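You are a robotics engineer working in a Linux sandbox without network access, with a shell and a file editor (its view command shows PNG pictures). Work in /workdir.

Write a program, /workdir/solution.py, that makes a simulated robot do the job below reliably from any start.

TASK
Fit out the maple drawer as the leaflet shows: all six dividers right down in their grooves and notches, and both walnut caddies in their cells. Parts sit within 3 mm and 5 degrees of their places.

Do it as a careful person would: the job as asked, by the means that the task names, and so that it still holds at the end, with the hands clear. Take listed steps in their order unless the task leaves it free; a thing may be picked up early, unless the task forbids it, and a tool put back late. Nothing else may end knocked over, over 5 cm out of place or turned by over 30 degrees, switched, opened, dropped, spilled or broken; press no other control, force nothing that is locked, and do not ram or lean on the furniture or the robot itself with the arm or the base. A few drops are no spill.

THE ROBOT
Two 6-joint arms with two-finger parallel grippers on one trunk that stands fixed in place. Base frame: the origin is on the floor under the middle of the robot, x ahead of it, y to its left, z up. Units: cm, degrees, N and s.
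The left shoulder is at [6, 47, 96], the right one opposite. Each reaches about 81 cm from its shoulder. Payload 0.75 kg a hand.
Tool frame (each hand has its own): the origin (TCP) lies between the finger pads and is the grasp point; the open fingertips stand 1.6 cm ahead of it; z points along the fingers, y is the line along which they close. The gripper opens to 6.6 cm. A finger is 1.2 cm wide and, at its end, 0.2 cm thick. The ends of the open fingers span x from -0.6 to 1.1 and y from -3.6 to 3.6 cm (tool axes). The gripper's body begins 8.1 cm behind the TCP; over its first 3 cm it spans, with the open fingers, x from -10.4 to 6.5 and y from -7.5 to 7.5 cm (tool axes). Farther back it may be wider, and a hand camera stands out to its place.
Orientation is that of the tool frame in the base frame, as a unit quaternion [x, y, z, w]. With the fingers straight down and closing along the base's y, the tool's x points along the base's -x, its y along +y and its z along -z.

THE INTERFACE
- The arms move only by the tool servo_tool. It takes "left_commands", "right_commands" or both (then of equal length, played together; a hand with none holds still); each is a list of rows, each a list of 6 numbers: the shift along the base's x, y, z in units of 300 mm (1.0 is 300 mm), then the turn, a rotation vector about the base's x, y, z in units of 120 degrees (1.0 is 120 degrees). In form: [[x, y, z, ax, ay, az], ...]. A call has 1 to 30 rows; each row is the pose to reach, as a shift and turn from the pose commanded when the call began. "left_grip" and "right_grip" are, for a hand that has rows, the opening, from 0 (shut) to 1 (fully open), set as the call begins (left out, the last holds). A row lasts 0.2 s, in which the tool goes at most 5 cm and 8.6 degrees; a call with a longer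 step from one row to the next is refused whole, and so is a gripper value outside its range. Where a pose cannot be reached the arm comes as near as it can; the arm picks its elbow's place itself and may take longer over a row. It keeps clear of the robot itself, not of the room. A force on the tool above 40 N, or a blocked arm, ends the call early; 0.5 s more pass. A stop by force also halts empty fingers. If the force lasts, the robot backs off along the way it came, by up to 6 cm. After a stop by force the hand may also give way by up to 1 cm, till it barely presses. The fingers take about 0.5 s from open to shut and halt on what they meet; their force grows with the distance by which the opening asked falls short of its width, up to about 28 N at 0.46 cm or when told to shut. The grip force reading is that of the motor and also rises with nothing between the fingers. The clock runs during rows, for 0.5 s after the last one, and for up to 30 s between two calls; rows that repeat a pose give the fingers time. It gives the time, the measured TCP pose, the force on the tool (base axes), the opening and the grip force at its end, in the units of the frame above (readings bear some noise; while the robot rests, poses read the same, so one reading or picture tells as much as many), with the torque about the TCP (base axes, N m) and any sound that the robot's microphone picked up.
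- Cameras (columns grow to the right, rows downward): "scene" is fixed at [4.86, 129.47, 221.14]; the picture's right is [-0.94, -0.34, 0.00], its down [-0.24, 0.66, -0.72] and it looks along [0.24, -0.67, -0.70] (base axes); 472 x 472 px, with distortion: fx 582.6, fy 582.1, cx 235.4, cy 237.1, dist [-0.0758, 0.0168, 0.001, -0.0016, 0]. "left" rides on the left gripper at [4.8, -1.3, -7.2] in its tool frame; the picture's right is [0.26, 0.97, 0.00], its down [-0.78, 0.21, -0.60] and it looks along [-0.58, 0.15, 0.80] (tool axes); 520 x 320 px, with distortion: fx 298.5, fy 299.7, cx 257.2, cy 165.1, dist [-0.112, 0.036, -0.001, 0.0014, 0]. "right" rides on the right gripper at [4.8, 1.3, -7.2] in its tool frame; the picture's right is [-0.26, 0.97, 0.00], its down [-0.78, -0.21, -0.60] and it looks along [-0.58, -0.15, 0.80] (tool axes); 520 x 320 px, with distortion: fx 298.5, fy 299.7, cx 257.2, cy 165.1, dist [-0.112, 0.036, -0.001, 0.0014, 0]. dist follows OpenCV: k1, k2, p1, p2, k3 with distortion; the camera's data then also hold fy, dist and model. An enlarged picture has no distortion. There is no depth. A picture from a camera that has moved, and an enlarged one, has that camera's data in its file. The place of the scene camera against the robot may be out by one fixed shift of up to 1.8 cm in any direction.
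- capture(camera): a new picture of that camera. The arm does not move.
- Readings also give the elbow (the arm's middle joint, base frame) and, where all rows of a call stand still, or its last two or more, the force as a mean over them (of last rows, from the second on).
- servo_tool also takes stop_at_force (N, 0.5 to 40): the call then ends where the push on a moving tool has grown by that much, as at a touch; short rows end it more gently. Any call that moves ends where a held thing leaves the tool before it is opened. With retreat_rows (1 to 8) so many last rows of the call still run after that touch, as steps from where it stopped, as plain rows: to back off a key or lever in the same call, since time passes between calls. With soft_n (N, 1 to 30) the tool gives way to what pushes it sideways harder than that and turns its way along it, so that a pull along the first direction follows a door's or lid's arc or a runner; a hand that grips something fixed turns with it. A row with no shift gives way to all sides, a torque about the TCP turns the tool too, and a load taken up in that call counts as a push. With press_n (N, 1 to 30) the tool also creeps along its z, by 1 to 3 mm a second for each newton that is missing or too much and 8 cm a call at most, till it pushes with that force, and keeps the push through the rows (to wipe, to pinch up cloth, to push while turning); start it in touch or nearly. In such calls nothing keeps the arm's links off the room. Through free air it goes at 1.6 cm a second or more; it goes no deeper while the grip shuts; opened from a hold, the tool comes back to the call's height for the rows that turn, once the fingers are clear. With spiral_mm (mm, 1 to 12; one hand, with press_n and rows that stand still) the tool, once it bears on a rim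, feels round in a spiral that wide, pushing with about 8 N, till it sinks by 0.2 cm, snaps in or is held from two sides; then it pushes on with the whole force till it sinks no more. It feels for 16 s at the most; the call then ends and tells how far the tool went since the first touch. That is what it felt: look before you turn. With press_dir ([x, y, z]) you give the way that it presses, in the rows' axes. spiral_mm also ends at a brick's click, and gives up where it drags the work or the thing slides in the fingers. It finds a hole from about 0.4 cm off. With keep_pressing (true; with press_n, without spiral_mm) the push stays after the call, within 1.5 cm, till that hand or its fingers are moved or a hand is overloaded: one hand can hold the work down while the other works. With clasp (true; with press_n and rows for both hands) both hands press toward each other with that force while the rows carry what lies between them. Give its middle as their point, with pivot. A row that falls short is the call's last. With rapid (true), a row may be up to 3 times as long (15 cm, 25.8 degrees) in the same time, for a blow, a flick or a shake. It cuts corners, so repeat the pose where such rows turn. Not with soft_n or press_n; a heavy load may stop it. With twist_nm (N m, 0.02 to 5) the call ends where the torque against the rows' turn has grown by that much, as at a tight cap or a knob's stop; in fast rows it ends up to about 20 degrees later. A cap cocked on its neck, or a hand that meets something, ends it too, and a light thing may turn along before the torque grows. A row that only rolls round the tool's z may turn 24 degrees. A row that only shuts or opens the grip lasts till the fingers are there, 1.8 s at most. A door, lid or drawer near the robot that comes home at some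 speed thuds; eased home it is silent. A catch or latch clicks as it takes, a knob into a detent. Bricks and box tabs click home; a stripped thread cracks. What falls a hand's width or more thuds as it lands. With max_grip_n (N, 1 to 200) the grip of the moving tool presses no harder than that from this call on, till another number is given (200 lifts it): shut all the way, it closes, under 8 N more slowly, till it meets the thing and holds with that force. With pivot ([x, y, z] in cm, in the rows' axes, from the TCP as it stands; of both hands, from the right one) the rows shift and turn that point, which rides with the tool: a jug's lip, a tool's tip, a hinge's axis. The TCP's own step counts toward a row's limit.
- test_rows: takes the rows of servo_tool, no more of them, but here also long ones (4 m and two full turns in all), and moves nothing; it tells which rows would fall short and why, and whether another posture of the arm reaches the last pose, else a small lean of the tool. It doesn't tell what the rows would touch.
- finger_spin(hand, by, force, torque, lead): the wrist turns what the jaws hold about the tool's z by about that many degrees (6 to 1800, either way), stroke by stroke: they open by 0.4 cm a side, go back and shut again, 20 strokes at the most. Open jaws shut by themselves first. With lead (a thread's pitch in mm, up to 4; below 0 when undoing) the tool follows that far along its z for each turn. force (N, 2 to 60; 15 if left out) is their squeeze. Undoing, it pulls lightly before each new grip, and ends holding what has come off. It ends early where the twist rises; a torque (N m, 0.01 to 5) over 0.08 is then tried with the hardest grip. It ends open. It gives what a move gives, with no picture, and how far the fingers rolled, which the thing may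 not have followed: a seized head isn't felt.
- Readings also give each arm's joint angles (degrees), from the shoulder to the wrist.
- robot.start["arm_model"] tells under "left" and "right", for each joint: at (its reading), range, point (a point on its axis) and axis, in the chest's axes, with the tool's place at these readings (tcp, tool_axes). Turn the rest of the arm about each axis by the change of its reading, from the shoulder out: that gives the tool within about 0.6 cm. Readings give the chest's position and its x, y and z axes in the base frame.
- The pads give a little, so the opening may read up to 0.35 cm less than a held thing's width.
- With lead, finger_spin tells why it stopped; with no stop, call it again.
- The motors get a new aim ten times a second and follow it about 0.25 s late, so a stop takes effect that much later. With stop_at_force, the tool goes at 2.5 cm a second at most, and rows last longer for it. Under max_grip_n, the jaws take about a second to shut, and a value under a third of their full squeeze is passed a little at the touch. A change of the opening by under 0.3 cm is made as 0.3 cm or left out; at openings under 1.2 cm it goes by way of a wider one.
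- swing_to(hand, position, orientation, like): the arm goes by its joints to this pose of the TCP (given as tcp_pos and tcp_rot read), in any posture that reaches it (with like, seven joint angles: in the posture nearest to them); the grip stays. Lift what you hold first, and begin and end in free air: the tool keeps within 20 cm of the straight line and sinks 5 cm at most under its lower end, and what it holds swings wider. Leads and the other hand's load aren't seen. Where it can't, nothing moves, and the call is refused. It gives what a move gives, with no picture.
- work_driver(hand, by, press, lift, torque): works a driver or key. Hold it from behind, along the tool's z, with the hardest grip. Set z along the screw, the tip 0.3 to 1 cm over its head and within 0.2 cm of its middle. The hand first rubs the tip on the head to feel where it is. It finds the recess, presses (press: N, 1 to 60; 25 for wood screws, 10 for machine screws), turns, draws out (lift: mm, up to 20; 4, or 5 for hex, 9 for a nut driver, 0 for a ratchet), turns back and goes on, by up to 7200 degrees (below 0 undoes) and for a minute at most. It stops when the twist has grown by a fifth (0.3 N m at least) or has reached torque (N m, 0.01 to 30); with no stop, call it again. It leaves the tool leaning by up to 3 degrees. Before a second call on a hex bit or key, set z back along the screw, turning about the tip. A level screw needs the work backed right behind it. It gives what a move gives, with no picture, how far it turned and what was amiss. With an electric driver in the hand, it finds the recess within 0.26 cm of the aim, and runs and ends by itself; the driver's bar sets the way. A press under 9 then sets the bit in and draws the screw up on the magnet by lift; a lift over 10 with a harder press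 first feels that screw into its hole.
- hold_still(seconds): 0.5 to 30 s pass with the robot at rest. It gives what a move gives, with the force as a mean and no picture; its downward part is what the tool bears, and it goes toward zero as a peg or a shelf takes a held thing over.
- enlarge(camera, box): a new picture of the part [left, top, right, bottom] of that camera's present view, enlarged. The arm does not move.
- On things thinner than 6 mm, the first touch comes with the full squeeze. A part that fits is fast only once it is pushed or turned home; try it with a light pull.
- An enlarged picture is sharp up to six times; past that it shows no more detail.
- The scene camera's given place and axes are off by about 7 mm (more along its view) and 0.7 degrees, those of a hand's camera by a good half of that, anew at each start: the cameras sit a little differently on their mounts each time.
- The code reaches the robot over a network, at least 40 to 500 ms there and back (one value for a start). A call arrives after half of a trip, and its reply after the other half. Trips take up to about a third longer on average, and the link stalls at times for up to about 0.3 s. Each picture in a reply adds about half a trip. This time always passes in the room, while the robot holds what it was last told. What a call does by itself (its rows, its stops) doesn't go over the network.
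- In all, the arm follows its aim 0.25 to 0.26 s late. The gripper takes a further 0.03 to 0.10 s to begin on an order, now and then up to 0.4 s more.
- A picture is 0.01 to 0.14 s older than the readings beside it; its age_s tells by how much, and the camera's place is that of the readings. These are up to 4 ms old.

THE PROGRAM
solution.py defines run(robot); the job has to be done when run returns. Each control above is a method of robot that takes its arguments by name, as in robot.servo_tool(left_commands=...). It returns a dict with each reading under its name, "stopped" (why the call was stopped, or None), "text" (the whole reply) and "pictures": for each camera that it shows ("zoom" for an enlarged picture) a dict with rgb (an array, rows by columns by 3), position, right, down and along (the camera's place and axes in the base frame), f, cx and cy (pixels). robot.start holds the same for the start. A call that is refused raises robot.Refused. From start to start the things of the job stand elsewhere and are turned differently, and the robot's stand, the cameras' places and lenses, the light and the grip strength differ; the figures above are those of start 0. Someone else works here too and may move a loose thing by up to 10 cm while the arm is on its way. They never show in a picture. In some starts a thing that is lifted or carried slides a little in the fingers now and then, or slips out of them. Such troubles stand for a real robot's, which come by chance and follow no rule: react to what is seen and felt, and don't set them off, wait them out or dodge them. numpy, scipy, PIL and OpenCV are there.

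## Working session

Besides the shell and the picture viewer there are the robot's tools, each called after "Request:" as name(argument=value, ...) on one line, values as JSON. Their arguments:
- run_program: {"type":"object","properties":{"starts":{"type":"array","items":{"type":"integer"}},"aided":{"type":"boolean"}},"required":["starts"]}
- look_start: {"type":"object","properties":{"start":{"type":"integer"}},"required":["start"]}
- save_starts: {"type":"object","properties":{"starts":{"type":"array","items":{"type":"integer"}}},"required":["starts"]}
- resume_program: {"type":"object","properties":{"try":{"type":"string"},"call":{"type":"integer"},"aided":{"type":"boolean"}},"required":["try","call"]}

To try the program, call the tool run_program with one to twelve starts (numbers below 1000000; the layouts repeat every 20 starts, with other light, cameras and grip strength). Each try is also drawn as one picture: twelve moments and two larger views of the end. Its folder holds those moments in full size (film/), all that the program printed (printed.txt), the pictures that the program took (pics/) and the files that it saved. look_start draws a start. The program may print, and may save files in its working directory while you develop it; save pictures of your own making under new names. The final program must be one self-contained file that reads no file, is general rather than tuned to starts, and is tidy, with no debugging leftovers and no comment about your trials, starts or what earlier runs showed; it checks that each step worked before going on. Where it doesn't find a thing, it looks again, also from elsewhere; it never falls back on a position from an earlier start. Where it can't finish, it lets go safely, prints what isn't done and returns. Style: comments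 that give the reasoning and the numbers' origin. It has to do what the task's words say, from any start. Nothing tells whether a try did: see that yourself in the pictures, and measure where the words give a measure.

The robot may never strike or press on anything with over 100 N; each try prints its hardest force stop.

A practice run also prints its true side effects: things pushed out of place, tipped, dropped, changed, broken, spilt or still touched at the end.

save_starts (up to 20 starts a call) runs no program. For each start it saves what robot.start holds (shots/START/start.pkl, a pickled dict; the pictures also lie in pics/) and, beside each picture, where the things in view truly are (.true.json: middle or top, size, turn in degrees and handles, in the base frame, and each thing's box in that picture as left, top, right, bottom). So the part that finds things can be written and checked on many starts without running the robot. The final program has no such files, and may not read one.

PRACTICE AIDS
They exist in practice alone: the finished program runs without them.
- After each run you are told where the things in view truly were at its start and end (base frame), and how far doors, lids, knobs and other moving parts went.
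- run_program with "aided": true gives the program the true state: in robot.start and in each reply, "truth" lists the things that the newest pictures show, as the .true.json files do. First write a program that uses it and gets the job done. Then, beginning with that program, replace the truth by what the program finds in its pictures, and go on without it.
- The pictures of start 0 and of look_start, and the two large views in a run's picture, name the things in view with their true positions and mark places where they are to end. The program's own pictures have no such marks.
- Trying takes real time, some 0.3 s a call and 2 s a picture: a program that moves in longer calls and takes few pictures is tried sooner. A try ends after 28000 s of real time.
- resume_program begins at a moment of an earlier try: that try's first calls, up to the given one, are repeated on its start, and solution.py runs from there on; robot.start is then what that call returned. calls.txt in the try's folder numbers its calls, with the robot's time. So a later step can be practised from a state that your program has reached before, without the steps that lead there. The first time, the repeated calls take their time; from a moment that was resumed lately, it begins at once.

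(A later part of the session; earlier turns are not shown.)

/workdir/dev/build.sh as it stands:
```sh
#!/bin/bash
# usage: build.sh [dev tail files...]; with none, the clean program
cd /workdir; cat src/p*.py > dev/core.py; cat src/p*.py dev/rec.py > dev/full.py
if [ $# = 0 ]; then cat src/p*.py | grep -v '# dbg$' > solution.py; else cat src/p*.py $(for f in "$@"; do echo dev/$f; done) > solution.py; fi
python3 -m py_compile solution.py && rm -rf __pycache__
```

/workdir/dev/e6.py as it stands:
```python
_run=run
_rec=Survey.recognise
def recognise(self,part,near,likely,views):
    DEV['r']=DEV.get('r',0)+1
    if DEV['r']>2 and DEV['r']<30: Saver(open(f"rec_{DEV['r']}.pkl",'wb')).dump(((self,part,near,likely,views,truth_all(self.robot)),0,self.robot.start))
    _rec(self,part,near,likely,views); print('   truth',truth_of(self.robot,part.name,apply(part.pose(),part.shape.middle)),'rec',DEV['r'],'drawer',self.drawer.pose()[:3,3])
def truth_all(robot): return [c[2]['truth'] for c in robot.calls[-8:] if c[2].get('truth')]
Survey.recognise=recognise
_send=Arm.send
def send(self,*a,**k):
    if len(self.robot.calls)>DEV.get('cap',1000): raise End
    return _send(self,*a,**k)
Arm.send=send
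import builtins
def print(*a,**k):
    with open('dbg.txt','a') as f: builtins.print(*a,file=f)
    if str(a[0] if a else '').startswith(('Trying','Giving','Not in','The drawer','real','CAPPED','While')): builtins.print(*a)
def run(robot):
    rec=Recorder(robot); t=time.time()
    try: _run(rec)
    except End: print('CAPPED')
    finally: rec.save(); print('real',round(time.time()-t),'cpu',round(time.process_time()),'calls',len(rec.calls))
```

```bash
cd /workdir; cat src/p5_room.py src/p6_setup.py
```

```text
# ---------------------------------------------------------------- the workplace

# Space kept free for things that are not modelled, as boxes (pose, low, high). On the
# board: the table, cloths up to 13 cm high beside it, and the leaflet, which leans back
# behind it. On the robot's base: its own deck.
KEEP_OUT = [(pose(), (-25, -99, -9), (60, 99, -BOARD)),
            (pose(), (-25, -99, 0), (60, -47, 13)), (pose(), (-25, 51, 0), (60, 99, 8)),
            (pose(rot(Y, 31 * DEG), (17, 0, -BOARD)), (0, -32, 0), (30, 32, 36))]
DECK = (pose(), (-40, -99, 0), (17, 99, 89))

# Until it is found, the kit is somewhere on the table between the arms.
ANYWHERE = pose(p=(43, 0, TABLE + BOARD)), spread((10, 12, 0.3), (0.1, 0.1, 5))

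# A right fit finds about 0.75 of a body's edge points in a picture, and a wrong one 0.2.
FOUND = 0.5


def box_distance(balls, boxes):
    """The least distance from any ball to any box (pose, low, high)."""
    poses, low, high = boxes
    local = balls[:, :3] @ poses[:, :3, :3] - poses[:, None, :3, 3] @ poses[:, :3, :3]
    outside = np.maximum(low[:, None] - local, local - high[:, None])
    return (norm(np.maximum(outside, 0)) + np.minimum(outside.max(2), 0) - balls[:, 3]).min()


def ball_distance(some, others):
    return (norm(some[:, None, :3] - others[:, :3]) - some[:, 3:] - others[:, 3]).min()


def part_balls(shape, T, spacing=2.4):
    axes = [np.linspace(a + 0.3, b - 0.3, int((b - a - 0.6) / spacing + 1.9)) for a, b in zip(shape.low, shape.high)]
    points = apply(T, list(itertools.product(*axes)))
    return np.c_[points, np.full(len(points), 0.3)]


class Workplace:
    """The robot and the kit as they are believed to be: looking at them, and moving among them."""

    def __init__(self, robot):
        self.robot, self.belief, self.rng = robot, Belief(), np.random.default_rng(0)
        belief = self.belief
        self.arms = []
        self.arms += [Arm(robot, name, belief, self.arms) for name in ('left', 'right')]
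        for arm in self.arms:
            arm.stay()
        self.scene = Frame(belief, None, camera_pose(robot.start['pictures']['scene']), spread(1.3, 0.7))
        self.board = Body(belief, 'board', None, *ANYWHERE)
        # Cleats and racks leave the drawer and the dividers a little play.
        self.drawer = Body(belief, 'drawer', self.board, pose(), spread((0.08, 0.08, 0.01), (0.03, 0.03, 0.2)))
        self.dividers = [Body(belief, name, self.board, pose(p=(0, y, 0)), spread((0.15, 0.04, 0.01), (1, 0.03, 0.2)))
                         for name, y, _ in RACKS]
        self.caddies = [Body(belief, 'caddy', self.board, pose(p=(0, 40, 0)), np.zeros(6)) for _ in range(2)]
        self.parts = self.dividers + self.caddies
        self.known = [self.board, self.drawer] + self.dividers      # the caddies join when found
        self.misses = collections.Counter()     # added costs of grasps that have failed

    def other(self, arm):
        return self.arms[arm is self.arms[0]]

    # Keeping clear.

    def boxes(self, without=(), slab=True):
        """Boxes to keep clear of. While a part is missing, a slab stands for wherever it may be."""
        boxes = [(T, *box) for body in self.known if body not in without
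                 for T in [body.pose()] for box in body.shape.boxes]
        boxes += [DECK] + [(self.board.pose() @ T, low, high) for T, low, high in KEEP_OUT]
        if slab and any(part not in self.known for part in self.parts):
            boxes.append((self.board.pose(), (-25, -99, 0), (60, 99, 11)))
        return [np.array(column, float) for column in zip(*boxes)]

    def balls(self, arm, q=None):
        """Balls that fill an arm and what it holds."""
        if not arm.held:
            return arm.balls(q)
        T = arm.tool_at(arm.q if q is None else q) @ arm.held.local
        return np.r_[arm.balls(q), part_balls(arm.held.shape, T)]

    def clearance_of(self, arm):
        """A function that tells how far the arm, at given angles, is from everything else."""
        boxes, other = self.boxes(without=[arm.held]), self.balls(self.other(arm))

        def clearance(q):
            balls = self.balls(arm, q)
            return min(box_distance(balls, boxes), ball_distance(balls, other) - SHUN)
        return clearance

    def margin(self, arm):
        """Clearance wanted on the way: 2 cm for lag and cut corners, and the arm's doubt."""
        return 2 + min(np.sqrt(np.trace(arm.tool.doubt_against(self.drawer)[:3, :3])), 5)

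    def route(self, arm, goal):
        """Angles to go through, or None. Ends that lie closer than the margin lower it."""
        clearance = self.clearance_of(arm)
        need = min(self.margin(arm), clearance(arm.q) - 0.4, clearance(goal) - 0.4)
        if clearance(goal) < -1:
            return None

        def free(route):
            return all(clearance(q) >= need for a, b in zip([arm.q] + route, route)
                       for q in self.rng.permutation(np.linspace(a, b, int(norm(b - a) / (4 * DEG)) + 3)))

        def routes():
            yield [goal]
            for height in (4, 8, 14):
                up, over = (arm.angles_for(raised(arm.tool_at(q), height)) for q in (arm.q, goal))
                yield from ([up, goal], [over, goal], [up, over, goal])
            for wide in np.linspace(5, 30, 60) * DEG:
                via = (arm.q + goal) / 2 + wide * self.rng.normal(size=6) * [1, 0.6, 0.6, 0.5, 0.5, 1.5]
                yield [arm.angles_for(arm.tool_at(via)), goal]
            yield [self.home(arm), goal]
        return next((r for r in routes() if all(q is not None for q in r) and free(r)), None)

    @staticmethod
    def home(arm, inward=0):
        """High in front of its own shoulder, out of the other arm's way; the camera looks
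        ahead, or is turned inward."""
        return arm.angles_for(pose(rot(Z, -np.sign(arm.shoulder[Y]) * inward) @ DOWN, arm.shoulder + (26, 0, 12)))

    def go(self, arm, goal):
        """Take an arm to these angles, sending the other one home if it is idle and in the way."""
        for _ in range(3 if goal is not None else 0):
            route, other = self.route(arm, goal), self.other(arm)
            if not other.held and (route is None or ball_distance(self.balls(arm, goal), self.balls(other)) < 4):
                away = self.route(other, self.home(other))
                if away:
                    other.travel(away)
                route = self.route(arm, goal)
            if route and arm.travel(route):
                return
            arm.check_grip()
        raise Trouble(f'the {arm.name} arm found no free way')

    # Looking.

    def view(self, arm=None, picture=None):
        """The view of an arm's camera, or else the scene camera's; with a picture, or as planned."""
        lens = picture or self.robot.start['pictures'][arm.name if arm else 'scene']
        view = View(arm.hand if arm else self.scene, arm.mount if arm else pose(),
                    lens['f'], (lens['cx'], lens['cy']), lens['rgb'].shape[1::-1])
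        others = np.concatenate([a.balls() for a in self.arms if a is not arm])
        if arm:
            roots = [FINGER[1] + 2.1 * (FINGER[0] - FINGER[1]), FINGER[2] + 2.1 * (FINGER[3] - FINGER[2])]
            finger = np.r_[FINGER[1:3], roots] + [0, (arm.opening - OPEN) / 2, 0]
            for side in (-1, 1):
                view.hidden |= view.outline(apply(arm.tool.pose(), finger * [1, side, 1]))
        if picture:     # near where the robot should be, its grey tells just where it is
            view.develop(picture['rgb'])
            view.hidden |= view.grey & (grown(view.hidden, 30) | view.discs(others, 3) | (arm is None))
        else:
            view.hidden |= view.discs(others)
        view.hidden = grown(view.hidden, 3)
        return view

    def photograph(self, arm=None, points=None):
        """A new picture, enlarged to show these points and a little more."""
        name = arm.name if arm else 'scene'
        whole, lens = self.view(arm), self.robot.start['pictures'][name]
        low, high = np.zeros(2), whole.size
        if points is not None:
            ideal = (whole.project(points)[0] - whole.centre) / whole.f
            r2 = np.minimum((ideal ** 2).sum(1, keepdims=True), 1.2)
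            pixel = ideal * (1 + lens['dist'][0] * r2 + lens['dist'][1] * r2 ** 2) * whole.f + whole.centre
            half = np.maximum(np.ptp(pixel, axis=0) / 2 + 8, whole.size / 10)     # at most five times
            middle = np.clip((pixel.min(0) + pixel.max(0)) / 2, 20, whole.size - 20)
            low, high = np.maximum(middle - half, 0), np.minimum(middle + half, whole.size)
        picture = self.robot.enlarge(camera=name, box=[int(a) for a in (*low, *high)])['pictures']['zoom']
        if arm:
            arm.read_camera(picture)
        return self.view(arm, picture)

    def blur(self, view, body):
        """By how many pixels a body may lie off in a view."""
        C, corners = body.doubt_against(view.frame), body.shape.corners
        worst = max(np.trace(A @ C @ A.T) for A in (np.c_[np.eye(3), -skew(p)] for p in corners))
        return np.sqrt(worst) / view.pixel_size(body.pose()[:3, 3])

    def evidence(self, view, group):
        """+1 where a pixel has the group's colour, -0.7 where not; 0 where the robot hides it
        or another thing accounts for the colour: a known part, or one over 13 cm wide."""
        wood = group[0].shape.wood
        evidence = (1.7 * view.colours[wood] - 0.7) * ~view.hidden
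        half = int(6.5 / view.pixel_size(group[0].pose()[:3, 3]))
        other = grown(~grown(np.pad(evidence <= 0, 1, constant_values=True), half), half + 3)[1:-1, 1:-1]
        for body in self.known:
            if body.shape.wood == wood and body not in group:
                other |= grown(view.outline(apply(body.pose(), body.shape.corners)), 2)
        return np.where(other, np.minimum(evidence, 0), evidence)

    def seek(self, view, leader, group, tries=2000):
        """Put the correction on trial that lays a rigid group of parts on its colour."""
        view.refresh()
        boxes = [apply(body.pose_in(leader), hull) for body in group for hull in body.shape.hulls]
        goal = inv(view.frame.pose()) @ search([(view, self.evidence(view, group))], leader.pose(), boxes,
                                               leader.doubt_against(view.frame), tries, self.rng)
        for _ in range(3):
            self.belief.explain(leader.motion_against(view.frame), unstep(inv(leader.pose_in(view.frame)) @ goal))

    def fit(self, view, wanted):
        """Fit the wanted bodies, leaving out those whose edges are not where they should be. Gives
        the fit's merit and information, and a vote on each body: +1 seen, -1 missed, 0 hidden."""
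        start = self.belief.x.copy()
        H, (found,), (expected,) = fit_edges(self.belief, [view], self.known, wanted)
        view.found = {b: (f / max(e, 1), int(e)) for b, f, e in zip(wanted, found, expected)}  # dbg
        votes = np.sign(found - FOUND * expected) * (expected >= 12)
        if votes.min() < 0 < votes.max():
            self.belief.x = start
            H = fit_edges(self.belief, [view], self.known, list(itertools.compress(wanted, votes >= 0)))[0]
        return (found - FOUND * expected).sum(), H, votes

    def examine(self, view, subject=None):
        """Correct the belief by a picture, and give its votes by body. Where edges could be
        mistaken for others, colour finds the way first, and more of them have to fit."""
        wanted, belief, trials = self.known[1:], self.belief, []
        standing = [d for d in self.dividers if d in self.known and d.parent in (self.board, self.drawer)]
        kit_vague = self.blur(view, self.drawer) > 8
        subject_vague = subject is not None and self.blur(view, subject) > 4
        for by_colour in (False, True) if kit_vague or subject_vague else (False,):
            belief.x[:] = 0
            if by_colour and kit_vague and standing:
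                self.seek(view, self.board, standing, 5000)
            if by_colour and subject_vague:
                self.seek(view, subject, [subject])
            trials.append((*self.fit(view, wanted), belief.x.copy()))
            view.founds = getattr(view, 'founds', [])[:len(trials) - 1] + [view.found]  # dbg
        view.found = view.founds[np.argmax([t[0] for t in trials])]  # dbg
        merit, H, votes, belief.x = max(trials, key=lambda trial: trial[0])
        if votes.max() < 1 or merit < (60 if kit_vague else 0):
            belief.x[:], H, votes = 0, 0 * H, np.minimum(votes, 0)
        belief.accept(H)
        view.refresh()
        return collections.Counter(dict(zip(wanted, votes)))

    def try_out(self, part, views):
        """The merit of a part's pose in some views, the pose as fitted, and how many views bear
        it out. The belief stays as it is."""
        _, found, expected = fit_edges(self.belief, views, list(dict.fromkeys(self.known + [part])), [part])
        T, self.belief.x[:] = part.pose(), 0
        return (found - FOUND * expected).sum(), T, ((expected >= 20) & (found > FOUND * expected)).sum()

    def viewpoints(self, arm, target, distances, count):
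        """Angles, clear of everything, from which an arm's camera has the target in the upper
        middle of its picture, which the open fingers leave free."""
        clearance, margin = self.clearance_of(arm), self.margin(arm)
        for _ in range(60 * count):
            heading, roll = self.rng.uniform(-np.pi, np.pi, 2)
            sight = rot(Z, heading) @ rot(Y, self.rng.uniform(115, 178) * DEG) @ rot(Z, roll)
            camera = pose(sight @ rot(X, -17 * DEG), target - sight[:, Z] * self.rng.uniform(*distances))
            q = arm.angles_for(camera @ inv(arm.mount) @ arm.tool.local)
            if q is not None and abs(q[3]) < 80 * DEG and abs(q[5]) < 150 * DEG and clearance(q) > margin + 1:
                yield q
                count -= 1
                if not count:
                    return

    def planned_view(self, arm, q):
        """The view that an arm's camera would have at the angles q."""
        now, arm.links.q = arm.q, q
        view = self.view(arm)
        arm.links.q = now
        return view.pin(self.drawer)



class Survey(Workplace):
    """Finding the kit, and calibrating the arms and cameras on it."""

    def find_kit(self):
        """The pattern of red dividers tells roughly where the kit is, and its edges must bear
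        that out. Where the scene camera does not find it, the hands look across the table."""
        for arm in self.arms:
            self.go(arm, self.home(arm))
        for arm in [None, None, *self.arms] * 2:
            self.board.reset(None, *ANYWHERE)
            if arm:
                self.go(arm, self.home(arm, 60 * DEG))
            self.seek(self.photograph(arm), self.board, self.dividers, 12000)
            self.belief.accept(0 * self.belief.P)
            self.board.reset(None, self.board.local, spread((1.5, 1.5, 0.3), (0.1, 0.1, 1.5)))
            if self.examine(self.photograph(arm, apply(self.board.pose(), self.board.shape.corners))).total() >= 3:
                return
        raise Trouble('the kit is nowhere to be seen')

    def find_fingers(self, arm, views):
        """Locate the fingers against the camera. They are the one thing that is dark in every view."""
        light = np.log(np.max([view.rgb.mean(2) for view in views], 0) + 10)
        t = np.linspace(0.1, 0.9, 12)[:, None, None]
        lines = np.stack([FINGER[:-1], FINGER[1:]], 1)
        lines = np.r_[lines, lines[:, ::-1] * [1, -1, 1]]      # the finger lies to the left of each line
        points, along = lines[:, 0] + t * (lines[:, 1] - lines[:, 0]), unit(lines[:, 1] - lines[:, 0])
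        view, shift = views[0], np.zeros(3)
        view.refresh()
        for width in (24, 16, 10, 6, 3, 2, 1, 1):
            shifts = shift + np.r_[np.zeros((1, 3)), 0.02 * width * self.rng.normal(size=(600, 3))]
            pixel, ahead = (view.project(apply(arm.hand.pose(), p + shifts[:, None, None]))[0]
                            for p in (points, points + 0.01 * along))
            across = unit(ahead - pixel)[..., ::-1] * [-1, 1]
            contrast = 0
            for offset in np.array([-1, -0.5, 0.5, 1]) * width:
                u, v = (pixel + offset * across).reshape(len(shifts), -1, 2).astype(np.float32).transpose(2, 0, 1)
                contrast += np.sign(offset) * cv2.remap(light, u, v, cv2.INTER_LINEAR, borderMode=cv2.BORDER_REPLICATE)
            shift = shifts[np.minimum(contrast, 2).sum(1).argmax()]
        arm.tool.local = pose(p=shift)

    def calibrate(self, arm):
        """Look at the kit from postures that differ much, first from afar."""
        visited, views = [], []
        for _ in range(16):
            first = len(views) < 2
            side = 0 if first else 10 * np.sign(arm.shoulder[Y]) * (len(views) % 2)
            target = apply(self.drawer.pose(), (0, side, 4))
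            options = list(self.viewpoints(arm, target, (42, 55) if first else (22, 42), 24))
            shown = np.array([len(Edges(self.planned_view(arm, q), self.known, self.dividers if first else
                                        [self.drawer], 12).owner) for q in options])
            novelty = [min([norm((q - v) * [1.5, 1.5, 1.5, 1, 1, 0.7]) for v in visited] + [1.5]) for q in options]
            if not options:
                continue
            visited.append(options[np.argmax(shown ** (2 if first else 0.7) * novelty)])
            self.go(arm, visited[-1])
            view = self.photograph(arm)
            if self.examine(view)[self.drawer] > 0:
                views.append(view)
            if len(views) == 7:
                self.find_fingers(arm, views)
                return self.go(arm, self.home(arm))
        raise Trouble(f'the {arm.name} camera does not find the drawer')

    def look_at(self, target, earlier):
        """A steep picture of a place from a free hand, from another side than the earlier views."""
        options = []
        for arm in self.arms:
            for q in () if arm.held else self.viewpoints(arm, target, (28, 42), 12):
                view = self.planned_view(arm, q)
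                sight = unit(target - view.T[:3, 3])
                novelty = min([norm(sight - unit(target - v.T[:3, 3])) for v in earlier] + [0.7])
                blocked = view.discs(self.other(arm).balls()).mean()
                options.append((sight[Z] - novelty + 2 * blocked + 0.05 * norm(q - arm.q), arm, q))
        if not options:
            raise Trouble('no camera gets to look there')
        _, arm, q = min(options, key=lambda option: option[0])
        self.go(arm, q)
        return self.photograph(arm)

    def locate(self, *parts, likely=()):
        """Find parts anew, however they lie; likely poses are tried besides. Looks go in turn to
        where a part was last believed to be, ever wider round that, and to the best guess so far."""
        self.known = [body for body in self.known if body not in parts]
        last, views = {part: part.pose_in(self.drawer) for part in parts}, []
        for attempt in range(9):
            missing = [part for part in parts if part not in self.known]
            if not missing:
                return
            near = {part: apply(self.drawer.pose(), [*last[part][:2, 3] + 1.5 * attempt * self.rng.normal(size=2), 3])
                    if attempt % 2 == 0 else apply(part.pose(), part.shape.middle) for part in missing}
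            target = near[missing[0]]
            for source in ('hand', 'hand', 'scene')[attempt > 0:2 + (attempt % 3 == 0)]:
                view = (self.look_at(target, views) if source == 'hand' else
                        self.photograph(None, target + 24 * np.r_[np.eye(3), -np.eye(3)] * [1, 1, 0.3]))
                self.examine(view)
                views.append(view.pin(self.drawer))
            for part in missing:
                self.recognise(part, near[part], [last[part], *likely], views[-6:])
        if any(part not in self.known for part in parts):
            raise Trouble(f'a {parts[0].name} is nowhere to be seen')

    def guesses(self, part, near, views):
        """Poses that lay a part on its colour in all views: standing on the board, or any way
        up. Colour does not tell which of its sides is which, so each comes in four flips."""
        shape, looks = part.shape, [(view, self.evidence(view, [part])) for view in views]
        hulls, centred = [hull - shape.middle for hull in shape.hulls], pose(p=-shape.middle)
        turn = 1 / np.sqrt(shape.half @ shape.half - shape.half ** 2) / DEG     # degrees that move a corner by 1 cm
        standing = shape.middle[Z], spread((8, 8, 0.3), (1, 1, 50))
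        anyhow = 3.5, spread((8, 8, 2), (50, 2 * turn[Y], 50))
        for height, wide in (standing, anyhow, anyhow, anyhow):
            T = pose(p=(near[X], near[Y], self.board.pose()[Z, 3] + height))
            for sigma, tries in ((wide, 6000), (spread(1.2, 1.2 * turn), 2000)):
                T = search(looks, T, hulls, np.diag(sigma ** 2), tries, self.rng)
            print('   colour %.0f' % search.score, T[:3, 3], Rotation.from_matrix(T[:3, :3]).as_euler('xyz', True))  # dbg
            for flip in shape.flips:
                yield T @ centred @ flip, spread(0.5, 0.6 * turn)

    def recognise(self, part, near, likely, views):
        """Fit each guess by its edges, and take the best that is not stuck in another thing. Its
        notches may be hidden, so a guess loses a little by how far it is turned from the first
        likely pose. The part counts as known again if three views bear it out."""
        K, boxes = self.drawer.pose(), self.boxes(without=[part], slab=False)

        def trial(T, sigma):
            part.reset(self.drawer, inv(K) @ T, np.zeros(6))
            part.loosen(sigma, pose(p=part.shape.middle))
            merit, T, witnesses = self.try_out(part, views)
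            sunk = max(-box_distance(part_balls(part.shape, T, 1.0), boxes) - 0.3, 0)
            return merit - 100 * sunk - 3 * norm(gap(T, K @ likely[0])[3:]), witnesses, T, sigma

        trials = [trial(K @ P, spread(0.1, 0.5)) for P in likely]
        trials += [trial(T, sigma) for T, sigma in self.guesses(part, near, views)]
        trials += [trial(T, sigma) for _, _, T, sigma in sorted(trials, key=lambda t: -t[0])[:5]]
        merit, witnesses, T, _ = max(trials, key=lambda t: t[0])
        print('   edges %.0f' % merit, witnesses, 'of', len(views), apply(T, part.shape.middle), 'xyz', Rotation.from_matrix(T[:3, :3]).as_euler('xyz', True), np.round([t[0] for t in trials]))  # dbg
        part.reset(self.drawer, inv(K) @ T, spread(0.15, 1))
        part.unmoved = norm(gap(T, K @ likely[0]) / spread(0.4, 4)) < 1
        if witnesses >= 3:
            self.known.append(part)
```

```bash
cd /workdir; cat src/p7_plan.py src/p9_job.py
```

```text
# ---------------------------------------------------------------- planning

AJAR = 2.6      # the opening with which the fingers pass a plate: 9 mm to spare on each side
LIFT = 8.6      # this far above its place, a part clears the drawer's rim by over 2 cm
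PEEK = 3.4      # this far from a grasp, the open fingers are still clear of the part
RELAY = 6.0     # the cost of one more move: about that of a grasp 10 cm off the middle
HALF_TURN = pose(rot(Z, np.pi))


class Grasp:
    """A tool pose in a part's axes, the side (out) from which the hand comes, and the width
    between the pads. The fingertips may be aimed by give into what the part lies on."""

    def __init__(self, cost, pose, out, width, give=0.0):
        self.cost, self.pose, self.out, self.width, self.give = cost, pose, out, width, give
        self.opening = min(max(width + 1.4, AJAR), OPEN)

    def back(self, distance):
        return pose(p=distance * self.out) @ self.pose

    def way(self):
        """Tool poses and openings as the hand comes to the part."""
        return [(self.back(self.give), self.opening), (self.back(PEEK), OPEN), (self.back(LIFT), OPEN)]

    def suits(self, shape, pads):
        """Whether the hand passes the part, and these points, in tool axes, are on its wood."""
        solid = np.tile(np.eye(4), (len(shape.boxes), 1, 1)), shape.boxes[:, 0], shape.boxes[:, 1]
        return (box_distance(moved(self.pose, hand_balls(self.opening)), solid) > 0.4
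                and all(box_distance(point[None], solid) < 0 for point in np.c_[pads, np.zeros(len(pads))]))


@functools.lru_cache(maxsize=None)
def pinches(shape):
    """The grasps in which a part can be put in: from above, on its upright plate. Leaning along
    the plate gains reach. Off the middle, the part may turn in the fingers."""
    pad, found = [[x, 0, z] for x in (-0.4, 0.45, 1.3) for z in (0, 1.4)], []
    for along, lean, flip in itertools.product(np.arange(-11.25, 11.3, 0.75), range(-45, 46, 5), (0, np.pi)):
        # The middle of the pads, 4 mm off the tool's axis, comes 1 cm below the top edge.
        G = pose(rot(Y, lean * DEG) @ rot(Z, flip) @ DOWN, (along, 0, shape.high[Z] - 1)) @ pose(p=(-0.4, 0, 0))
        grasp = Grasp((along / 4) ** 2 + (lean / 28) ** 2, G, np.eye(3)[Z], 0.8 if shape is SHAPES['caddy'] else THICK)
        if grasp.suits(shape, apply(G, pad)):
            found.append(grasp)
    return found


@functools.lru_cache(maxsize=None)
def holds(shape):
    """The grasps for a part that has fallen: from any side, across either axis. Where that is too
    wide for the fingers, their tips come to stand on the side instead, to drag the part."""
    found = []
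    for side, across, sign in itertools.product((X, Y, Z), (X, Y, Z), (-1, 1)):
        if side == across:
            continue
        out, closing = sign * np.eye(3)[side], np.eye(3)[across]
        face = pose(np.c_[np.cross(closing, out), closing, out], shape.middle + out * shape.half)
        width, ends = 2 * shape.half[across], shape.half[3 - side - across] - 0.7
        depths = [0] if width > OPEN else [2.2] if width < 1 else [0.75, 1.5]
        for along, lean, flip, depth in itertools.product(np.linspace(-ends, ends, 2 * int(ends / 1.1) + 1)
                                                          if ends > 0 else [0], range(-45, 46, 15), (0, np.pi), depths):
            G = face @ pose(rot(Y, lean * DEG) @ rot(Z, flip) @ DOWN, (along, 0, -depth)) @ pose(p=(-0.45, 0, -1.6))
            cost = (np.hypot(along, shape.half[side] - depth) / 5) ** 2 + (lean / 30) ** 2 + 2 * (depth < 1)
            grasp = Grasp(cost, G, out, width, give=0.7 * (depth < 1))
            pads = [[along + x, y * (width / 2 - 0.1), -0.2] for x in (-0.6, 0, 0.6) for y in (-1, 1)]
            if width > OPEN or grasp.suits(shape, apply(face, pads)):
                found.append(grasp)
    return found


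def strain(arm, poses):
    """How near to a straight elbow, a straight wrist or a limit the arm is at these tool poses."""
    cost = 0
    for T in poses:
        q = arm.angles_for(T)
        if q is None:
            return np.inf
        bends = np.array([q[2] - arm.links.crank, q[4]]) / DEG
        cost += (np.maximum(38 - bends, 0) ** 2).sum() / 150 + (q[3] / 2) ** 2 + (q[5] / 2.8) ** 8
    return cost


def squeeze(room):
    """The cost of coming this near to something."""
    return (max(1.2 - room, 0) / 0.5) ** 2 if room > 0.35 else np.inf


def meeting(held, opening, grasp):
    """The cost of a grasp on a part that the other hand has at the tool pose held."""
    taker = np.concatenate([moved(G, hand_balls(wide, SHUN)) for G, wide in grasp.way()])
    return squeeze(ball_distance(moved(held, hand_balls(opening)), taker) - 0.3)


def cheapest(options, extra):
    """The best of some options (cost, ...), with a further cost added that is slow to work out."""
    best = (np.inf,)
    for cost, *option in sorted(options, key=lambda option: option[0]):
        if cost >= best[0]:
            break
        best = min(best, (cost + extra(*option), *option), key=lambda option: option[0])
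    return best


class Planner(Survey):
    """Choosing hands and grasps. Neither arm reaches everything, so a part may have to be stood
    down in the drawer's middle by one hand and taken on by the other. One that has fallen over
    is picked up as it lies and handed to the other hand, which can then pinch it from above.

    Poses of parts are in the drawer's axes; None stands for "in a hand"."""

    def reach(self, arm, P, grasp):
        if P is None:
            return np.inf if arm.held else 0
        T = self.drawer.pose() @ P
        return strain(arm, [T @ grasp.back(LIFT), T @ grasp.pose])

    def crowding(self, arm, P, grasp, boxes):
        if P is None:
            giver = self.other(arm)
            return meeting(inv(giver.held.local), giver.width + 1.4, grasp)
        T, room = self.drawer.pose() @ P, np.inf
        for tool, opening in [(T @ G, wide) for G, wide in grasp.way()] + [(raised(T @ grasp.pose, LIFT), AJAR)]:
            q = arm.angles_for(tool)
            if q is None or room < 0.35:
                return np.inf
            room = min(room, box_distance(arm.balls(q, opening), boxes))
        return squeeze(room)

    def offers(self, start, grasps):
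        """(cost, arm, grasp) for each way of taking a part that is within reach."""
        options = ((grasp.cost + self.misses[grasp] + self.reach(arm, start, grasp), arm, grasp)
                   for arm in self.arms for grasp in grasps)
        return [option for option in options if option[0] < np.inf]

    def leg(self, part, start, goals):
        """The cheapest (cost, arm, grasp, goal) for one move."""
        boxes = self.boxes(without=[part])
        options = [(cost + self.reach(arm, goal, grasp), arm, grasp, goal)
                   for cost, arm, grasp in self.offers(start, pinches(part.shape)) for goal in goals]
        return cheapest(options, lambda arm, grasp, goal: sum(self.crowding(arm, P, grasp, boxes) for P in (start, goal)))

    def stands(self, part):
        """Where a part can stand for a while, with a cost where that is tight: a divider on
        the floor of a lane or cell, a caddy on top of a crossing."""
        if part in self.caddies:
            spots = itertools.product((FRONT_RAIL, BACK_RAIL), (-INNER, INNER), [FLOOR + TALL])
        else:
            spots = itertools.product(((FRONT_RAIL + WALL - HALF_X) / 2, (FRONT_RAIL + BACK_RAIL) / 2), [0], [FLOOR])
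        boxes = self.boxes(without=[part])
        for spot, turn in itertools.product(spots, range(0, 360, 10)):
            P = pose(rot(Z, turn * DEG), spot)
            room = box_distance(part_balls(part.shape, self.drawer.pose() @ raised(P, 1), 0.6), boxes)
            if room > 0.4:
                yield 3 * max(1 - room, 0), P

    def relay(self, part, start, goals):
        """The cheapest first move by way of a stand, with the cost of both moves."""
        onward = [(RELAY + tight + self.leg(part, stand, goals)[0], stand) for tight, stand in self.stands(part)]
        cost, *stand = cheapest(onward, lambda stand: self.leg(part, start, [stand])[0])
        return (cost, *self.leg(part, start, stand)[1:]) if stand else (cost,)

    def rescue(self, part, start, goals):
        """The cheapest (cost, arm, grasp, None) for just taking a part, so that the other hand
        has room for a pinch that gets it further."""
        boxes = self.boxes(without=[part])
        onward = {self.other(arm): [(grasp.cost + min(3 * RELAY, *(self.reach(arm, goal, grasp) for goal in goals)), grasp)
                                    for grasp in pinches(part.shape)] for arm in self.arms}
        least = {arm: min(cost for cost, _ in options) for arm, options in onward.items()}

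        def extra(arm, grasp, _):
            cost = self.crowding(arm, start, grasp, boxes) - least[arm]
            if cost < np.inf:
                cost += cheapest(onward[arm], lambda pinch: meeting(grasp.pose, grasp.opening, pinch))[0]
            return cost

        offers = self.offers(start, [grasp for grasp in holds(part.shape) if grasp.width < OPEN])
        return cheapest([(cost + least[arm], arm, grasp, None) for cost, arm, grasp in offers], extra)

    def shove(self, part, start):
        """The cheapest (cost, arm, grasp, place) for dragging a part to where it can be taken."""
        K, boxes, options = self.drawer.pose(), self.boxes(without=[part]), []
        grasps = [grasp for grasp in holds(part.shape) if (start[:3, :3] @ grasp.out)[Z] > 0.65]
        heading = np.arctan2(start[Y, X], start[X, X])
        for length, turn in itertools.product((1.5, 3, 4.5, 7), np.arange(0, 360, 45) * DEG):
            path = [pose(p=rot(Z, heading + turn)[:, X] * gone) @ start for gone in np.arange(0, length + 0.1, 0.5)]
            room = [box_distance(part_balls(part.shape, K @ raised(P, 0.2), 0.8), boxes) for P in path]
            if min(room) > min(room[0], 0) - 0.1:
                ease = cheapest(self.offers(path[-1], [grasp for grasp in grasps if grasp.width < OPEN]),
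                                lambda arm, grasp: self.crowding(arm, path[-1], grasp, boxes))[0]
                options += [(cost + length / 2 + min(ease, 5 * RELAY + 5 * self.rng.random()), arm, grasp, path[-1])
                            for cost, arm, grasp in self.offers(start, [grasp for grasp in grasps if grasp.width > OPEN])]
        return cheapest(options, lambda arm, grasp, place: sum(self.crowding(arm, P, grasp, boxes) for P in (start, place)))

    def plan(self, part, goals):
        """The next move towards one of the goals, as (cost, arm, grasp, place)."""
        start = None if any(arm.held for arm in self.arms) else part.pose_in(self.drawer)
        best = self.leg(part, start, goals)
        if best[0] > RELAY:
            best = min(best, self.relay(part, start, goals), key=lambda option: option[0])
        if best[0] == np.inf:
            best = self.rescue(part, start, goals)
        if best[0] == np.inf and start is not None:
            best = self.shove(part, start)
        return best

    def rendezvous(self, taker, grasp):
        """Angles for the hand that holds a part at which the other one can take it over: low
        above the drawer, so that it would not fall far."""
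        giver = self.other(taker)
        held, boxes = inv(giver.held.local), self.boxes(without=[giver.held])
        K, centred, options = self.drawer.pose(), pose(p=-giver.held.shape.middle), []
        for _ in range(12000):
            place = self.rng.uniform((-8, -10, 13), (6, 10, 32))
            T = K @ pose(Rotation.from_quat(self.rng.normal(size=4)).as_matrix(), place) @ centred
            cost = strain(giver, [T @ held, T @ held @ pose(p=(0, 0, -LIFT))])
            if cost < np.inf:
                options.append((cost + strain(taker, [T @ grasp.back(LIFT), T @ grasp.pose]) + place[Z] / 5, T))

        def crowding(T):
            giving = self.balls(giver, giver.angles_for(T @ held))
            taking = np.concatenate([taker.balls(taker.angles_for(T @ grasp.back(d)), AJAR) for d in (0, LIFT)])
            apart = ball_distance(giving[giving[:, 3] >= 4], taking[taking[:, 3] >= 4])     # wrists and arms
            return squeeze(min(box_distance(np.r_[giving, taking], boxes) - 3, apart - 5))

        cost, *T = cheapest(options, crowding)
        print('   rendezvous', cost, len(options), T and T[0][:3, 3])  # dbg
        return giver.angles_for(T[0] @ held) if T else None


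# ---------------------------------------------------------------- the job

PATIENCE = 7200     # seconds; the job takes about 1000 without mishaps


def places():
    """Where each part belongs, in the leaflet's order. Rails and caddies fit either way round."""
    def both_ways(P):
        return [P, P @ HALF_TURN]
    return ([both_ways(pose(rot(Z, np.pi / 2), (x, 0, FLOOR))) for x in (BACK_RAIL, FRONT_RAIL)]
            + [[pose(p=(x, side * y, FLOOR))] for x, y in ((0, INNER), (SHORT_AT, OUTER)) for side in (1, -1)]
            + [both_ways(pose(p=(CELL[X], side * CELL[Y], FLOOR))) for side in (-1, 1)])


class Fitter(Handler):
    """The job from beginning to end."""

    def seat_of(self, part, goals):
        """The goal that the part sits in, if any. The task allows 3 mm and 5 degrees; some of
        that is kept for errors of sight."""
        middle = pose(p=(0, 0, TALL / 2))
        for goal in goals if part in self.known else ():
            miss = gap(part.pose_in(self.drawer) @ middle, goal @ middle)
            if norm(miss[:3]) < 0.21 and norm(miss[3:]) < 3.75 * DEG:
                return goal
        return None

    def advance(self, part, goals):
        """Make the next move with a part."""
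        cost, *move = self.plan(part, goals)
        if not move:
            raise Trouble(f'no hand gets at the {part.name}')
        arm, grasp, place = move
        print(part.name, f'cost {cost:.1f}', arm.name, grasp.pose[:3, 3], grasp.pose[:3, 2], grasp.width, None if place is None else place[:3, 3], len(self.robot.calls))  # dbg
        if grasp.width > OPEN:
            self.drag(arm, part, grasp, place)
            return self.locate(part)
        self.take(arm, part, grasp)
        if place is None:
            return self.show(arm, part.pose_in(self.drawer))
        if not any(place is goal for goal in goals):
            self.set_down(arm, place)
            self.let_go(arm)
        elif part in self.caddies:
            self.drop_in(arm, place)
            self.let_go(arm)
        else:
            Insertion(self, arm, place).run()
            self.let_go(arm)
            # Its grooves guide it; what is open is whether it is right down.
            part.reset(self.drawer, place, SEATED + spread((0, 0, 0.1), (0, 0.3, 0)))
        if not self.sees(part, arm):
            raise Astray(f'the {part.name} is not where it was left')
        print('   left at', gap(part.pose_in(self.drawer), place) * [10, 10, 10, 57, 57, 57])  # dbg

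    def free_hands(self):
        for arm in self.arms:
            if arm.held and arm.grips():
                self.put_by(arm)
            if arm.held:
                self.let_go(arm)

    def fit_in(self, part, goals, trouble=None):
        """Get a part into its place. After any trouble it is looked for anew, and unless it has
        only shifted in a hand, put down first."""
        for _ in range(20):
            if self.arms[0].time > PATIENCE:
                break
            try:
                holders = [arm for arm in self.arms if arm.held and arm.grips()]
                if holders and isinstance(trouble, Astray):
                    self.show(holders[0], part.pose_in(self.drawer))
                elif trouble:
                    self.free_hands()
                    self.locate(part, likely=goals)
                trouble, part.seat = None, self.seat_of(part, goals)
                if part.seat is not None:
                    return
                self.advance(part, goals)
            except (Trouble, self.robot.Refused) as new:
                print(f'Trying again: {new}.')
                trouble = new
        raise Trouble(f'the {part.name} could not be put in its place')

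    def review(self):
        """Look at the full drawer from three sides, in case that later work has upset earlier.
        What is missed is looked for, and put right unless it is a rail that others lie on."""
        views, votes = [], collections.Counter()
        for _ in range(3):
            view = self.look_at(apply(self.drawer.pose(), (0, 0, RIM)), views)
            votes.update(self.examine(view))
            views.append(view.pin(self.drawer))
        for part, goals in zip(self.parts, places()):
            print('   review', part.name, votes[part], min((gap(part.pose_in(self.drawer), g) for g in goals), key=lambda d: norm(d[3:])) * [10, 10, 10, 57, 57, 57])  # dbg
            if votes[part] <= 0:
                part.seat = None
                self.locate(part, likely=goals)
                part.seat = self.seat_of(part, goals)
                if part not in self.parts[:2]:
                    self.fit_in(part, goals)

    def work(self):
        self.find_kit()
        for arm in self.arms:
            self.calibrate(arm)
        self.locate(*self.caddies)
        print('kit', unstep(self.board.pose()))  # dbg
        for k, goals in enumerate(places()):
            checkpoint(self, k)  # dbg
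            if k == len(self.dividers):     # the caddies are alike; each takes the cell that suits it
                self.parts[k:] = sorted(self.caddies, key=lambda caddy: self.plan(caddy, goals)[0])
            self.fit_in(self.parts[k], goals)
        self.review()

    def finish(self):
        """Leave the hands empty and clear, and tell what is not done."""
        for action in [self.free_hands] + [lambda arm=arm: self.go(arm, self.home(arm)) for arm in self.arms]:
            try:
                action()
            except (Trouble, self.robot.Refused) as trouble:
                print(f'While clearing away: {trouble}.')
        undone = [part.name for part in self.parts if part.seat is None]
        print('Not in place: ' + ', '.join(undone) + '.' if undone else 'The drawer is fitted out.')


def run(robot):
    fitter = Fitter(robot)
    try:
        fitter.work()
    except (Trouble, robot.Refused) as trouble:
        print(f'Giving up: {trouble}.')
    finally:
        fitter.finish()
```

```bash
cd /workdir; cat src/p8_fit.py
```

```text
# ---------------------------------------------------------------- handling

SEATED = spread((0.03, 0.035, 0.03), (0.6, 0.08, 0.15))      # a divider's play in its grooves


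class Handler(Planner):
    """Taking a part, watching it with the other hand's camera, and letting it go."""

    def around(self, part):
        corners = apply(part.pose(), part.shape.corners * [1.15, 1.15, 1])
        return np.r_[corners, corners - (0, 0, 3)]

    def approach(self, arm, part, grasp):
        """Come to just short of a grasp, looking twice on the way: someone may have moved the
        part meanwhile, or it may have slid in the other hand. A hand that leans much has the
        part in view only the second time."""
        self.go(arm, arm.angles_for(part.pose() @ grasp.back(LIFT)))
        for distance in (LIFT, PEEK):
            if distance < LIFT:
                arm.line(part.pose() @ grasp.back(distance), 0.9)
            elif len(Edges(self.view(arm), self.known, [part]).owner) < 60:
                continue
            self.other(arm).check_grip()
            part.loosen(spread(0.05, 0.2) * (5 if self.other(arm).held else 1), grasp.pose)
            if not any(self.examine(self.photograph(arm), part)[part] > 0 for _ in range(2)) and not part.unmoved:
                raise Astray(f'the {part.name} is not where it was')
        part.unmoved = False
        arm.grip(grasp.opening)

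    def take(self, arm, part, grasp):
        """Grasp a part, and lift it or have the other hand let it go."""
        giver = self.other(arm)
        if giver.held:
            self.go(giver, self.rendezvous(arm, grasp))
        self.approach(arm, part, grasp)
        T, arm.width = part.pose() @ grasp.pose, grasp.width
        arm.line(T, 0.5, free=not grasp.give, stop_at_force=15)
        if norm(gap(arm.tool.pose(), T)[:3]) < 0.8:
            arm.grip(0)
        print('   opening', arm.opening, gap(arm.tool.pose(), T) * [10, 10, 10, 57, 57, 57])  # dbg
        if not arm.grips():
            self.misses[grasp] += 3
            self.withdraw(arm, part.pose()[:3, :3] @ grasp.out)
            raise Astray(f'the fingers missed the {part.name}')
        # The pads set the plane of a pinched plate. Within it, the pose is as good as the approach was.
        part.reset(arm.tool, inv(grasp.pose), np.zeros(6))
        part.loosen(spread((0.25, 0.02, 0.25), (0.3 if grasp.width < 1 else 4, 1.5, 0.3)), grasp.pose)
        arm.held, part.seat = part, None
        if giver.held:
            giver.held = None
            self.withdraw(giver, -giver.tool.pose()[:3, Z])
        else:
            arm.line(raised(T, 2), 0.4, free=False)
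            arm.check_grip()
            arm.line(raised(T, LIFT), 0.9)
        arm.check_grip()

    def withdraw(self, arm, way=None):
        """Open a little, as the fingers may stand close to a wall, and draw back before opening
        fully: as steeply as the fingers' plane allows, unless the way is given."""
        start = arm.tool.pose()
        if way is None:
            way = unit(start[:3, X] * start[Z, X] + start[:3, Z] * (start[Z, Z] - 0.01))
        arm.grip(max(AJAR, arm.width + 1.4))
        for distance, pace in ((3.5, 0.5), (7.5, 1.0)):
            if arm.angles_for(pose(p=distance * way) @ start, 3 * DEG) is not None:
                arm.line(pose(p=distance * way) @ start, pace)
        arm.grip(OPEN)

    def drag(self, arm, part, grasp, place):
        """Pull a part along under two fingertips. Aimed 6 mm too deep, they press with some newtons."""
        self.approach(arm, part, grasp)
        arm.width = grasp.width
        for T in (part.pose(), self.drawer.pose() @ place):
            arm.line(T @ grasp.back(-0.6), 0.4, free=False, stop_at_force=20)
        self.withdraw(arm)

    def station(self, arm, place):
        """Send the other arm to where its camera tells most about the held part."""
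        watcher, part, K = self.other(arm), arm.held, self.drawer.pose()
        lowered = np.r_[self.balls(arm), self.balls(arm, arm.angles_for(self.carry_to(arm, place), 0))]
        prior = np.diag(spread(0.3, 1.5) ** -2)
        ends = [np.c_[np.eye(3), -skew(corner)] for corner in part.shape.corners]

        def doubt(q):
            view = self.planned_view(watcher, q)
            edges = Edges(view, self.known, [part], 5)
            C = np.linalg.inv(prior + edges.slope.T * edges.precision(view) @ edges.slope)
            return sum(np.trace(A @ C @ A.T) for A in ends)

        size = part.shape.high[X]
        options = [q for q in self.viewpoints(watcher, apply(K @ place, (0, 0, 6)), (18 + size / 2, 32 + size / 2), 60)
                   if ball_distance(watcher.balls(q), lowered) > 6]
        for q in sorted(options, key=doubt)[:5]:
            route = self.route(watcher, q)
            if route and watcher.travel(route):
                return

    def sees(self, part, arm):
        """Look at a part with the free hand, the scene camera and the hand that works on it; each
        tells least about the direction of its own sight. True if more see it than miss it."""
        views = (self.photograph(camera, self.around(part) if camera is not arm else None)
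                 for camera in (self.other(arm), None, arm))
        return sum(self.examine(view, part)[part] for view in views) > 0

    def watch(self, arm):
        """Measure the held part against the drawer. It turns easily in the fingers, the arm bends
        under a push, and what is fitted has play. Gives the part's pose in the drawer's axes."""
        part = arm.held
        arm.hand.loosen(0.5 * arm.WANDER)
        for divider in self.dividers:
            if divider.seat is not None:
                divider.relax(0.8, SEATED, divider.seat)
        for slip in (1, 5, 12, 12):
            arm.check_grip()
            if slip > 5:
                self.station(arm, part.pose_in(self.drawer))
            part.loosen(slip * spread((0.1, 0.005, 0.1), (0.05, 1.2, 0.05)), inv(part.local))
            if self.sees(part, arm):
                return part.pose_in(self.drawer)
        raise Trouble(f'the {part.name} is not seen in the fingers')

    def carry_to(self, arm, P):
        """The tool's pose that puts the held part at P, given in the drawer's axes."""
        return self.drawer.pose() @ P @ inv(arm.held.local)

    def show(self, arm, place):
        """Have a first look at the held part, from where the way to a place will be in view.
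        Its notches may have been hidden where it lay; now they tell which way round it is."""
        arm.check_grip()
        self.station(arm, place)
        part, merits = arm.held, []
        views = [self.photograph(camera, self.around(part)) for camera in (self.other(arm), None)]
        ways = [part.local @ flip for flip in part.shape.flips]
        for part.local in ways:
            merits.append(self.try_out(part, views)[0] - 8 * bool(merits))      # a notch is worth 15 to 30
        print('   flips', np.round(merits))  # dbg
        part.local = ways[np.argmax(merits)]
        if np.argmax(merits):
            raise Astray(f'the {part.name} is held another way round')
        self.watch(arm)

    def bring(self, arm, above, place):
        """Carry the held part to a pose above its place."""
        self.go(arm, arm.angles_for(self.carry_to(arm, above)))
        self.show(arm, place)

    def steer(self, arm, target, within, free):
        """Take the held part to a pose by sight. The joints stick, so the aim is moved on by
        what is missing. Gives the shift that is left."""
        aim = target
        for _ in range(5):
            arm.line(self.carry_to(arm, aim), free=free, stop_at_force=20)
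            miss = gap(self.watch(arm), target)[:3]
            self.note2(arm, target, miss)  # dbg
            if (abs(miss) < within).all() or miss[Z] > 0.6:
                break
            aim = pose(p=-0.6 * miss.clip(-0.2, 0.2)) @ aim
        return miss

    def lower(self, arm, place, stages):
        """Lower the held part through stages (height above its place, tolerances). Where it
        lands on something, it goes back a stage."""
        stage = 0
        for _ in range(len(stages) + 12):
            height, within = stages[stage]
            miss = self.steer(arm, raised(place, height), within, free=stage == 0 or 0.5 < height < 4)
            stage = stage + 1 if miss[Z] < 0.35 else max(stage - 1, 0)
            if stage == len(stages):
                return
        raise Trouble(f'the {arm.held.name} does not go down')

    def set_down(self, arm, place):
        self.bring(arm, raised(place, RIM + 2.8 - place[Z, 3]), place)
        self.lower(arm, place, [(0.8, (0.3, 0.3, 0.5)), (-0.1, (0.4, 0.4, 0.2))])

    def drop_in(self, arm, cell):
        """A caddy has 1.5 mm of play to the back and front, where it has to pass the rim and then
        the dividers' tops, and 3 mm to the sides. Pressed on the floor it would skid, so it
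        is let go a millimetre above that."""
        self.bring(arm, raised(cell, LIFT), cell)
        tight, loose = (0.08, 0.18, 0.3), (0.25, 0.25, 0.3)
        self.lower(arm, cell, [(6.35, tight), (5.4, tight), (4.3, loose), (1.0, loose), (0.1, (0.2, 0.1, 0.2))])

    def let_go(self, arm):
        arm.held.reset(self.drawer, arm.held.pose_in(self.drawer), spread(0.15, 1.0))
        arm.held = None
        self.withdraw(arm)

    def put_by(self, arm):
        """Lower the held part straight down until it rests on something."""
        part, T = arm.held, arm.tool.pose()
        boxes, depth = self.boxes(without=[part]), 0.0
        while (box_distance(np.r_[part_balls(part.shape, raised(part.pose(), -depth), 0.6),
                                  moved(raised(T, -depth), hand_balls(arm.opening))], boxes) > 0
               and arm.angles_for(raised(T, -depth - 0.1), 3 * DEG) is not None):
            depth += 0.1
        arm.line(raised(T, -depth), 0.5, free=False, stop_at_force=15)


class Insertion:
    """The way of a held divider into its place. Grooves and notches have lead-ins at their sides,
    but lengthwise there is half a millimetre of play, which is finer than the arm moves. So one
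    end goes in first, 2 mm short of its groove's back, and is eased against that; then the rest
    follows. A stage that failed is taken back and done again.

    Poses are told by the depths of the two bottom corners below the rim, the leading one first,
    by the shift towards the leading end, and by how far the other end is swung aside."""

    PLAY, DIP = 0.05, 0.55

    def __init__(self, handler, arm, goal):
        self.handler, self.arm, self.part, self.goal = handler, arm, arm.held, goal
        # A short divider has a groove at its front end only. The others lead with the end that
        # is nearer to the fingers, so that they cannot wedge.
        self.short = self.part.name == 'short divider'
        self.tilt = 0.0 if self.short else 1.1
        self.turn = HALF_TURN if self.short or inv(self.part.local)[X, 3] < 0 else pose()
        self.half = self.part.shape.high[X]
        self.mouth = goal @ self.turn @ pose(p=(self.half, 0, RIM - FLOOR))     # the leading corner at the rim
        self.beside = 0.0       # a trial shift to the side, for when the sight misleads
        self.drift = 0.0        # how far the other end has been seen to stray aside as it comes down

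    def pose(self, first, second, shift=0.0, aside=0.0):
        R = rot(Z, -aside / (2 * self.half)) @ rot(Y, (first - second) / (2 * self.half))
        return self.mouth @ pose(R, (shift, self.beside, -first)) @ pose(p=(-self.half, 0, 0)) @ self.turn

    def state(self):
        """The shift, and the sideways offsets and depths of both corners, as now believed."""
        P = inv(self.mouth) @ self.part.pose_in(self.handler.drawer) @ self.turn
        x, y, z = apply(P, [(self.half, 0, 0), (-self.half, 0, 0)]).T
        return x[0], y - self.beside, -z

    def move(self, first, second, shift=0.0, aside=0.0, pace=0.3, look=True):
        T = self.handler.carry_to(self.arm, self.pose(first, second, shift, aside))
        self.arm.line(T, pace, free=first < 0, stop_at_force=20)
        before = self.state()  # dbg
        if look:
            self.handler.watch(self.arm)
        self.handler.note(self.arm, (first, second, shift, aside), before, self.state() if look else None)  # dbg
        return self.state()

    def engage(self):
        """From just above the rim, dip the leading corner in."""
        short = self.PLAY - 0.22
        for _ in range(3):
            shift, offsets, _ = self.move(-0.55, -0.55 - self.tilt, short, pace=0.4)
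            if max(abs(shift - short), abs(offsets[0])) < 0.18:
                break
        for depth in (self.DIP, self.DIP + 0.2):
            shift, _, depths = self.move(depth, depth - self.tilt, short)
            if depths[0] > self.DIP / 2:
                return shift > self.PLAY - GROOVE + 0.02
        return False

    def ease(self, first, second):
        """Lead it against the groove's back. The joints stick, so the aim may have to go beyond
        that; too far beyond, the other end swings aside. Gives the aim that did it, or None."""
        aim = np.array([self.PLAY + 0.04, 0])
        for _ in range(5):
            shift, offsets, _ = self.move(first, second, *aim, look=False)
            miss = np.array([min(shift - self.PLAY + 0.03, 0), offsets[1]])
            if miss[0] > -0.03 and abs(miss[1]) < 0.1:
                return aim
            aim -= np.clip(miss * [1, 0.6], -0.1, 0.1)
            if aim[0] > self.PLAY + 0.3:
                break
        return None

    def enter(self):
        """Get both ends in, to below the dividers' tops, which are 0.8 under the rim."""
        if not self.engage():
            return False
        for harder in (0, 0.04, 0.08):
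            aim = self.ease(self.DIP, self.DIP - self.tilt)
            if aim is None:
                return False
            if not self.short:
                _, offsets, depths = self.move(0.6, 0.7, aim[0] + harder, aim[1] - self.drift)
                if depths.min() < 0.25:
                    self.drift = np.clip(self.drift + 0.7 * offsets[1], -0.3, 0.3)
                    continue
            return self.move(1.7, 1.7, aim[0] - 0.04, pace=0.4)[2].min() > 1.1
        return False

    def cross(self):
        """Pass the depth of 3.4, where the notches' ends meet. No second groove lines a short
        divider up for that, so it stays against the back of its first."""
        lead = self.PLAY + 0.05 if self.short else 0.0
        for _ in range(3):
            if self.move(4.3, 4.3, lead, pace=0.4)[2].min() > 3.85:
                return True
            self.move(2.7, 2.7, lead)
            aim = self.ease(2.7, 2.7)
            lead = lead if aim is None else aim[0]
        return False

    def seat(self):
        """Go down to the floor, aiming a little deeper for the arm's lag."""
        floor = RIM - FLOOR
        return any(self.move(floor + more, floor + more)[2].min() > floor - 0.2 for more in (0.15, 0.3, 0.45))

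    def run(self):
        self.handler.bring(self.arm, self.pose(-2.8, -2.8 - self.tilt), self.goal)
        for attempt, self.beside in enumerate((0, 0, 0, 0.12, -0.12, 0, 0.2, -0.2, 0, 0)):
            if attempt % 3 == 2:
                self.handler.station(self.arm, self.goal)
            if self.enter() and self.cross() and self.seat():
                return
        raise Trouble(f'the {self.part.name} does not go in')
```

```bash
cd /workdir; dev/build.sh rec.py e6.py; tail -20 solution.py; cp -r src /tmp/src_019; cp dev/full.py dev/full19.py
```

```text
def recognise(self,part,near,likely,views):
    DEV['r']=DEV.get('r',0)+1
    if DEV['r']>2 and DEV['r']<30: Saver(open(f"rec_{DEV['r']}.pkl",'wb')).dump(((self,part,near,likely,views,truth_all(self.robot)),0,self.robot.start))
    _rec(self,part,near,likely,views); print('   truth',truth_of(self.robot,part.name,apply(part.pose(),part.shape.middle)),'rec',DEV['r'],'drawer',self.drawer.pose()[:3,3])
def truth_all(robot): return [c[2]['truth'] for c in robot.calls[-8:] if c[2].get('truth')]
Survey.recognise=recognise
_send=Arm.send
def send(self,*a,**k):
    if len(self.robot.calls)>DEV.get('cap',1000): raise End
    return _send(self,*a,**k)
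Arm.send=send
import builtins
def print(*a,**k):
    with open('dbg.txt','a') as f: builtins.print(*a,file=f)
    if str(a[0] if a else '').startswith(('Trying','Giving','Not in','The drawer','real','CAPPED','While')): builtins.print(*a)
def run(robot):
    rec=Recorder(robot); t=time.time()
    try: _run(rec)
    except End: print('CAPPED')
    finally: rec.save(); print('real',round(time.time()-t),'cpu',round(time.process_time()),'calls',len(rec.calls))
```

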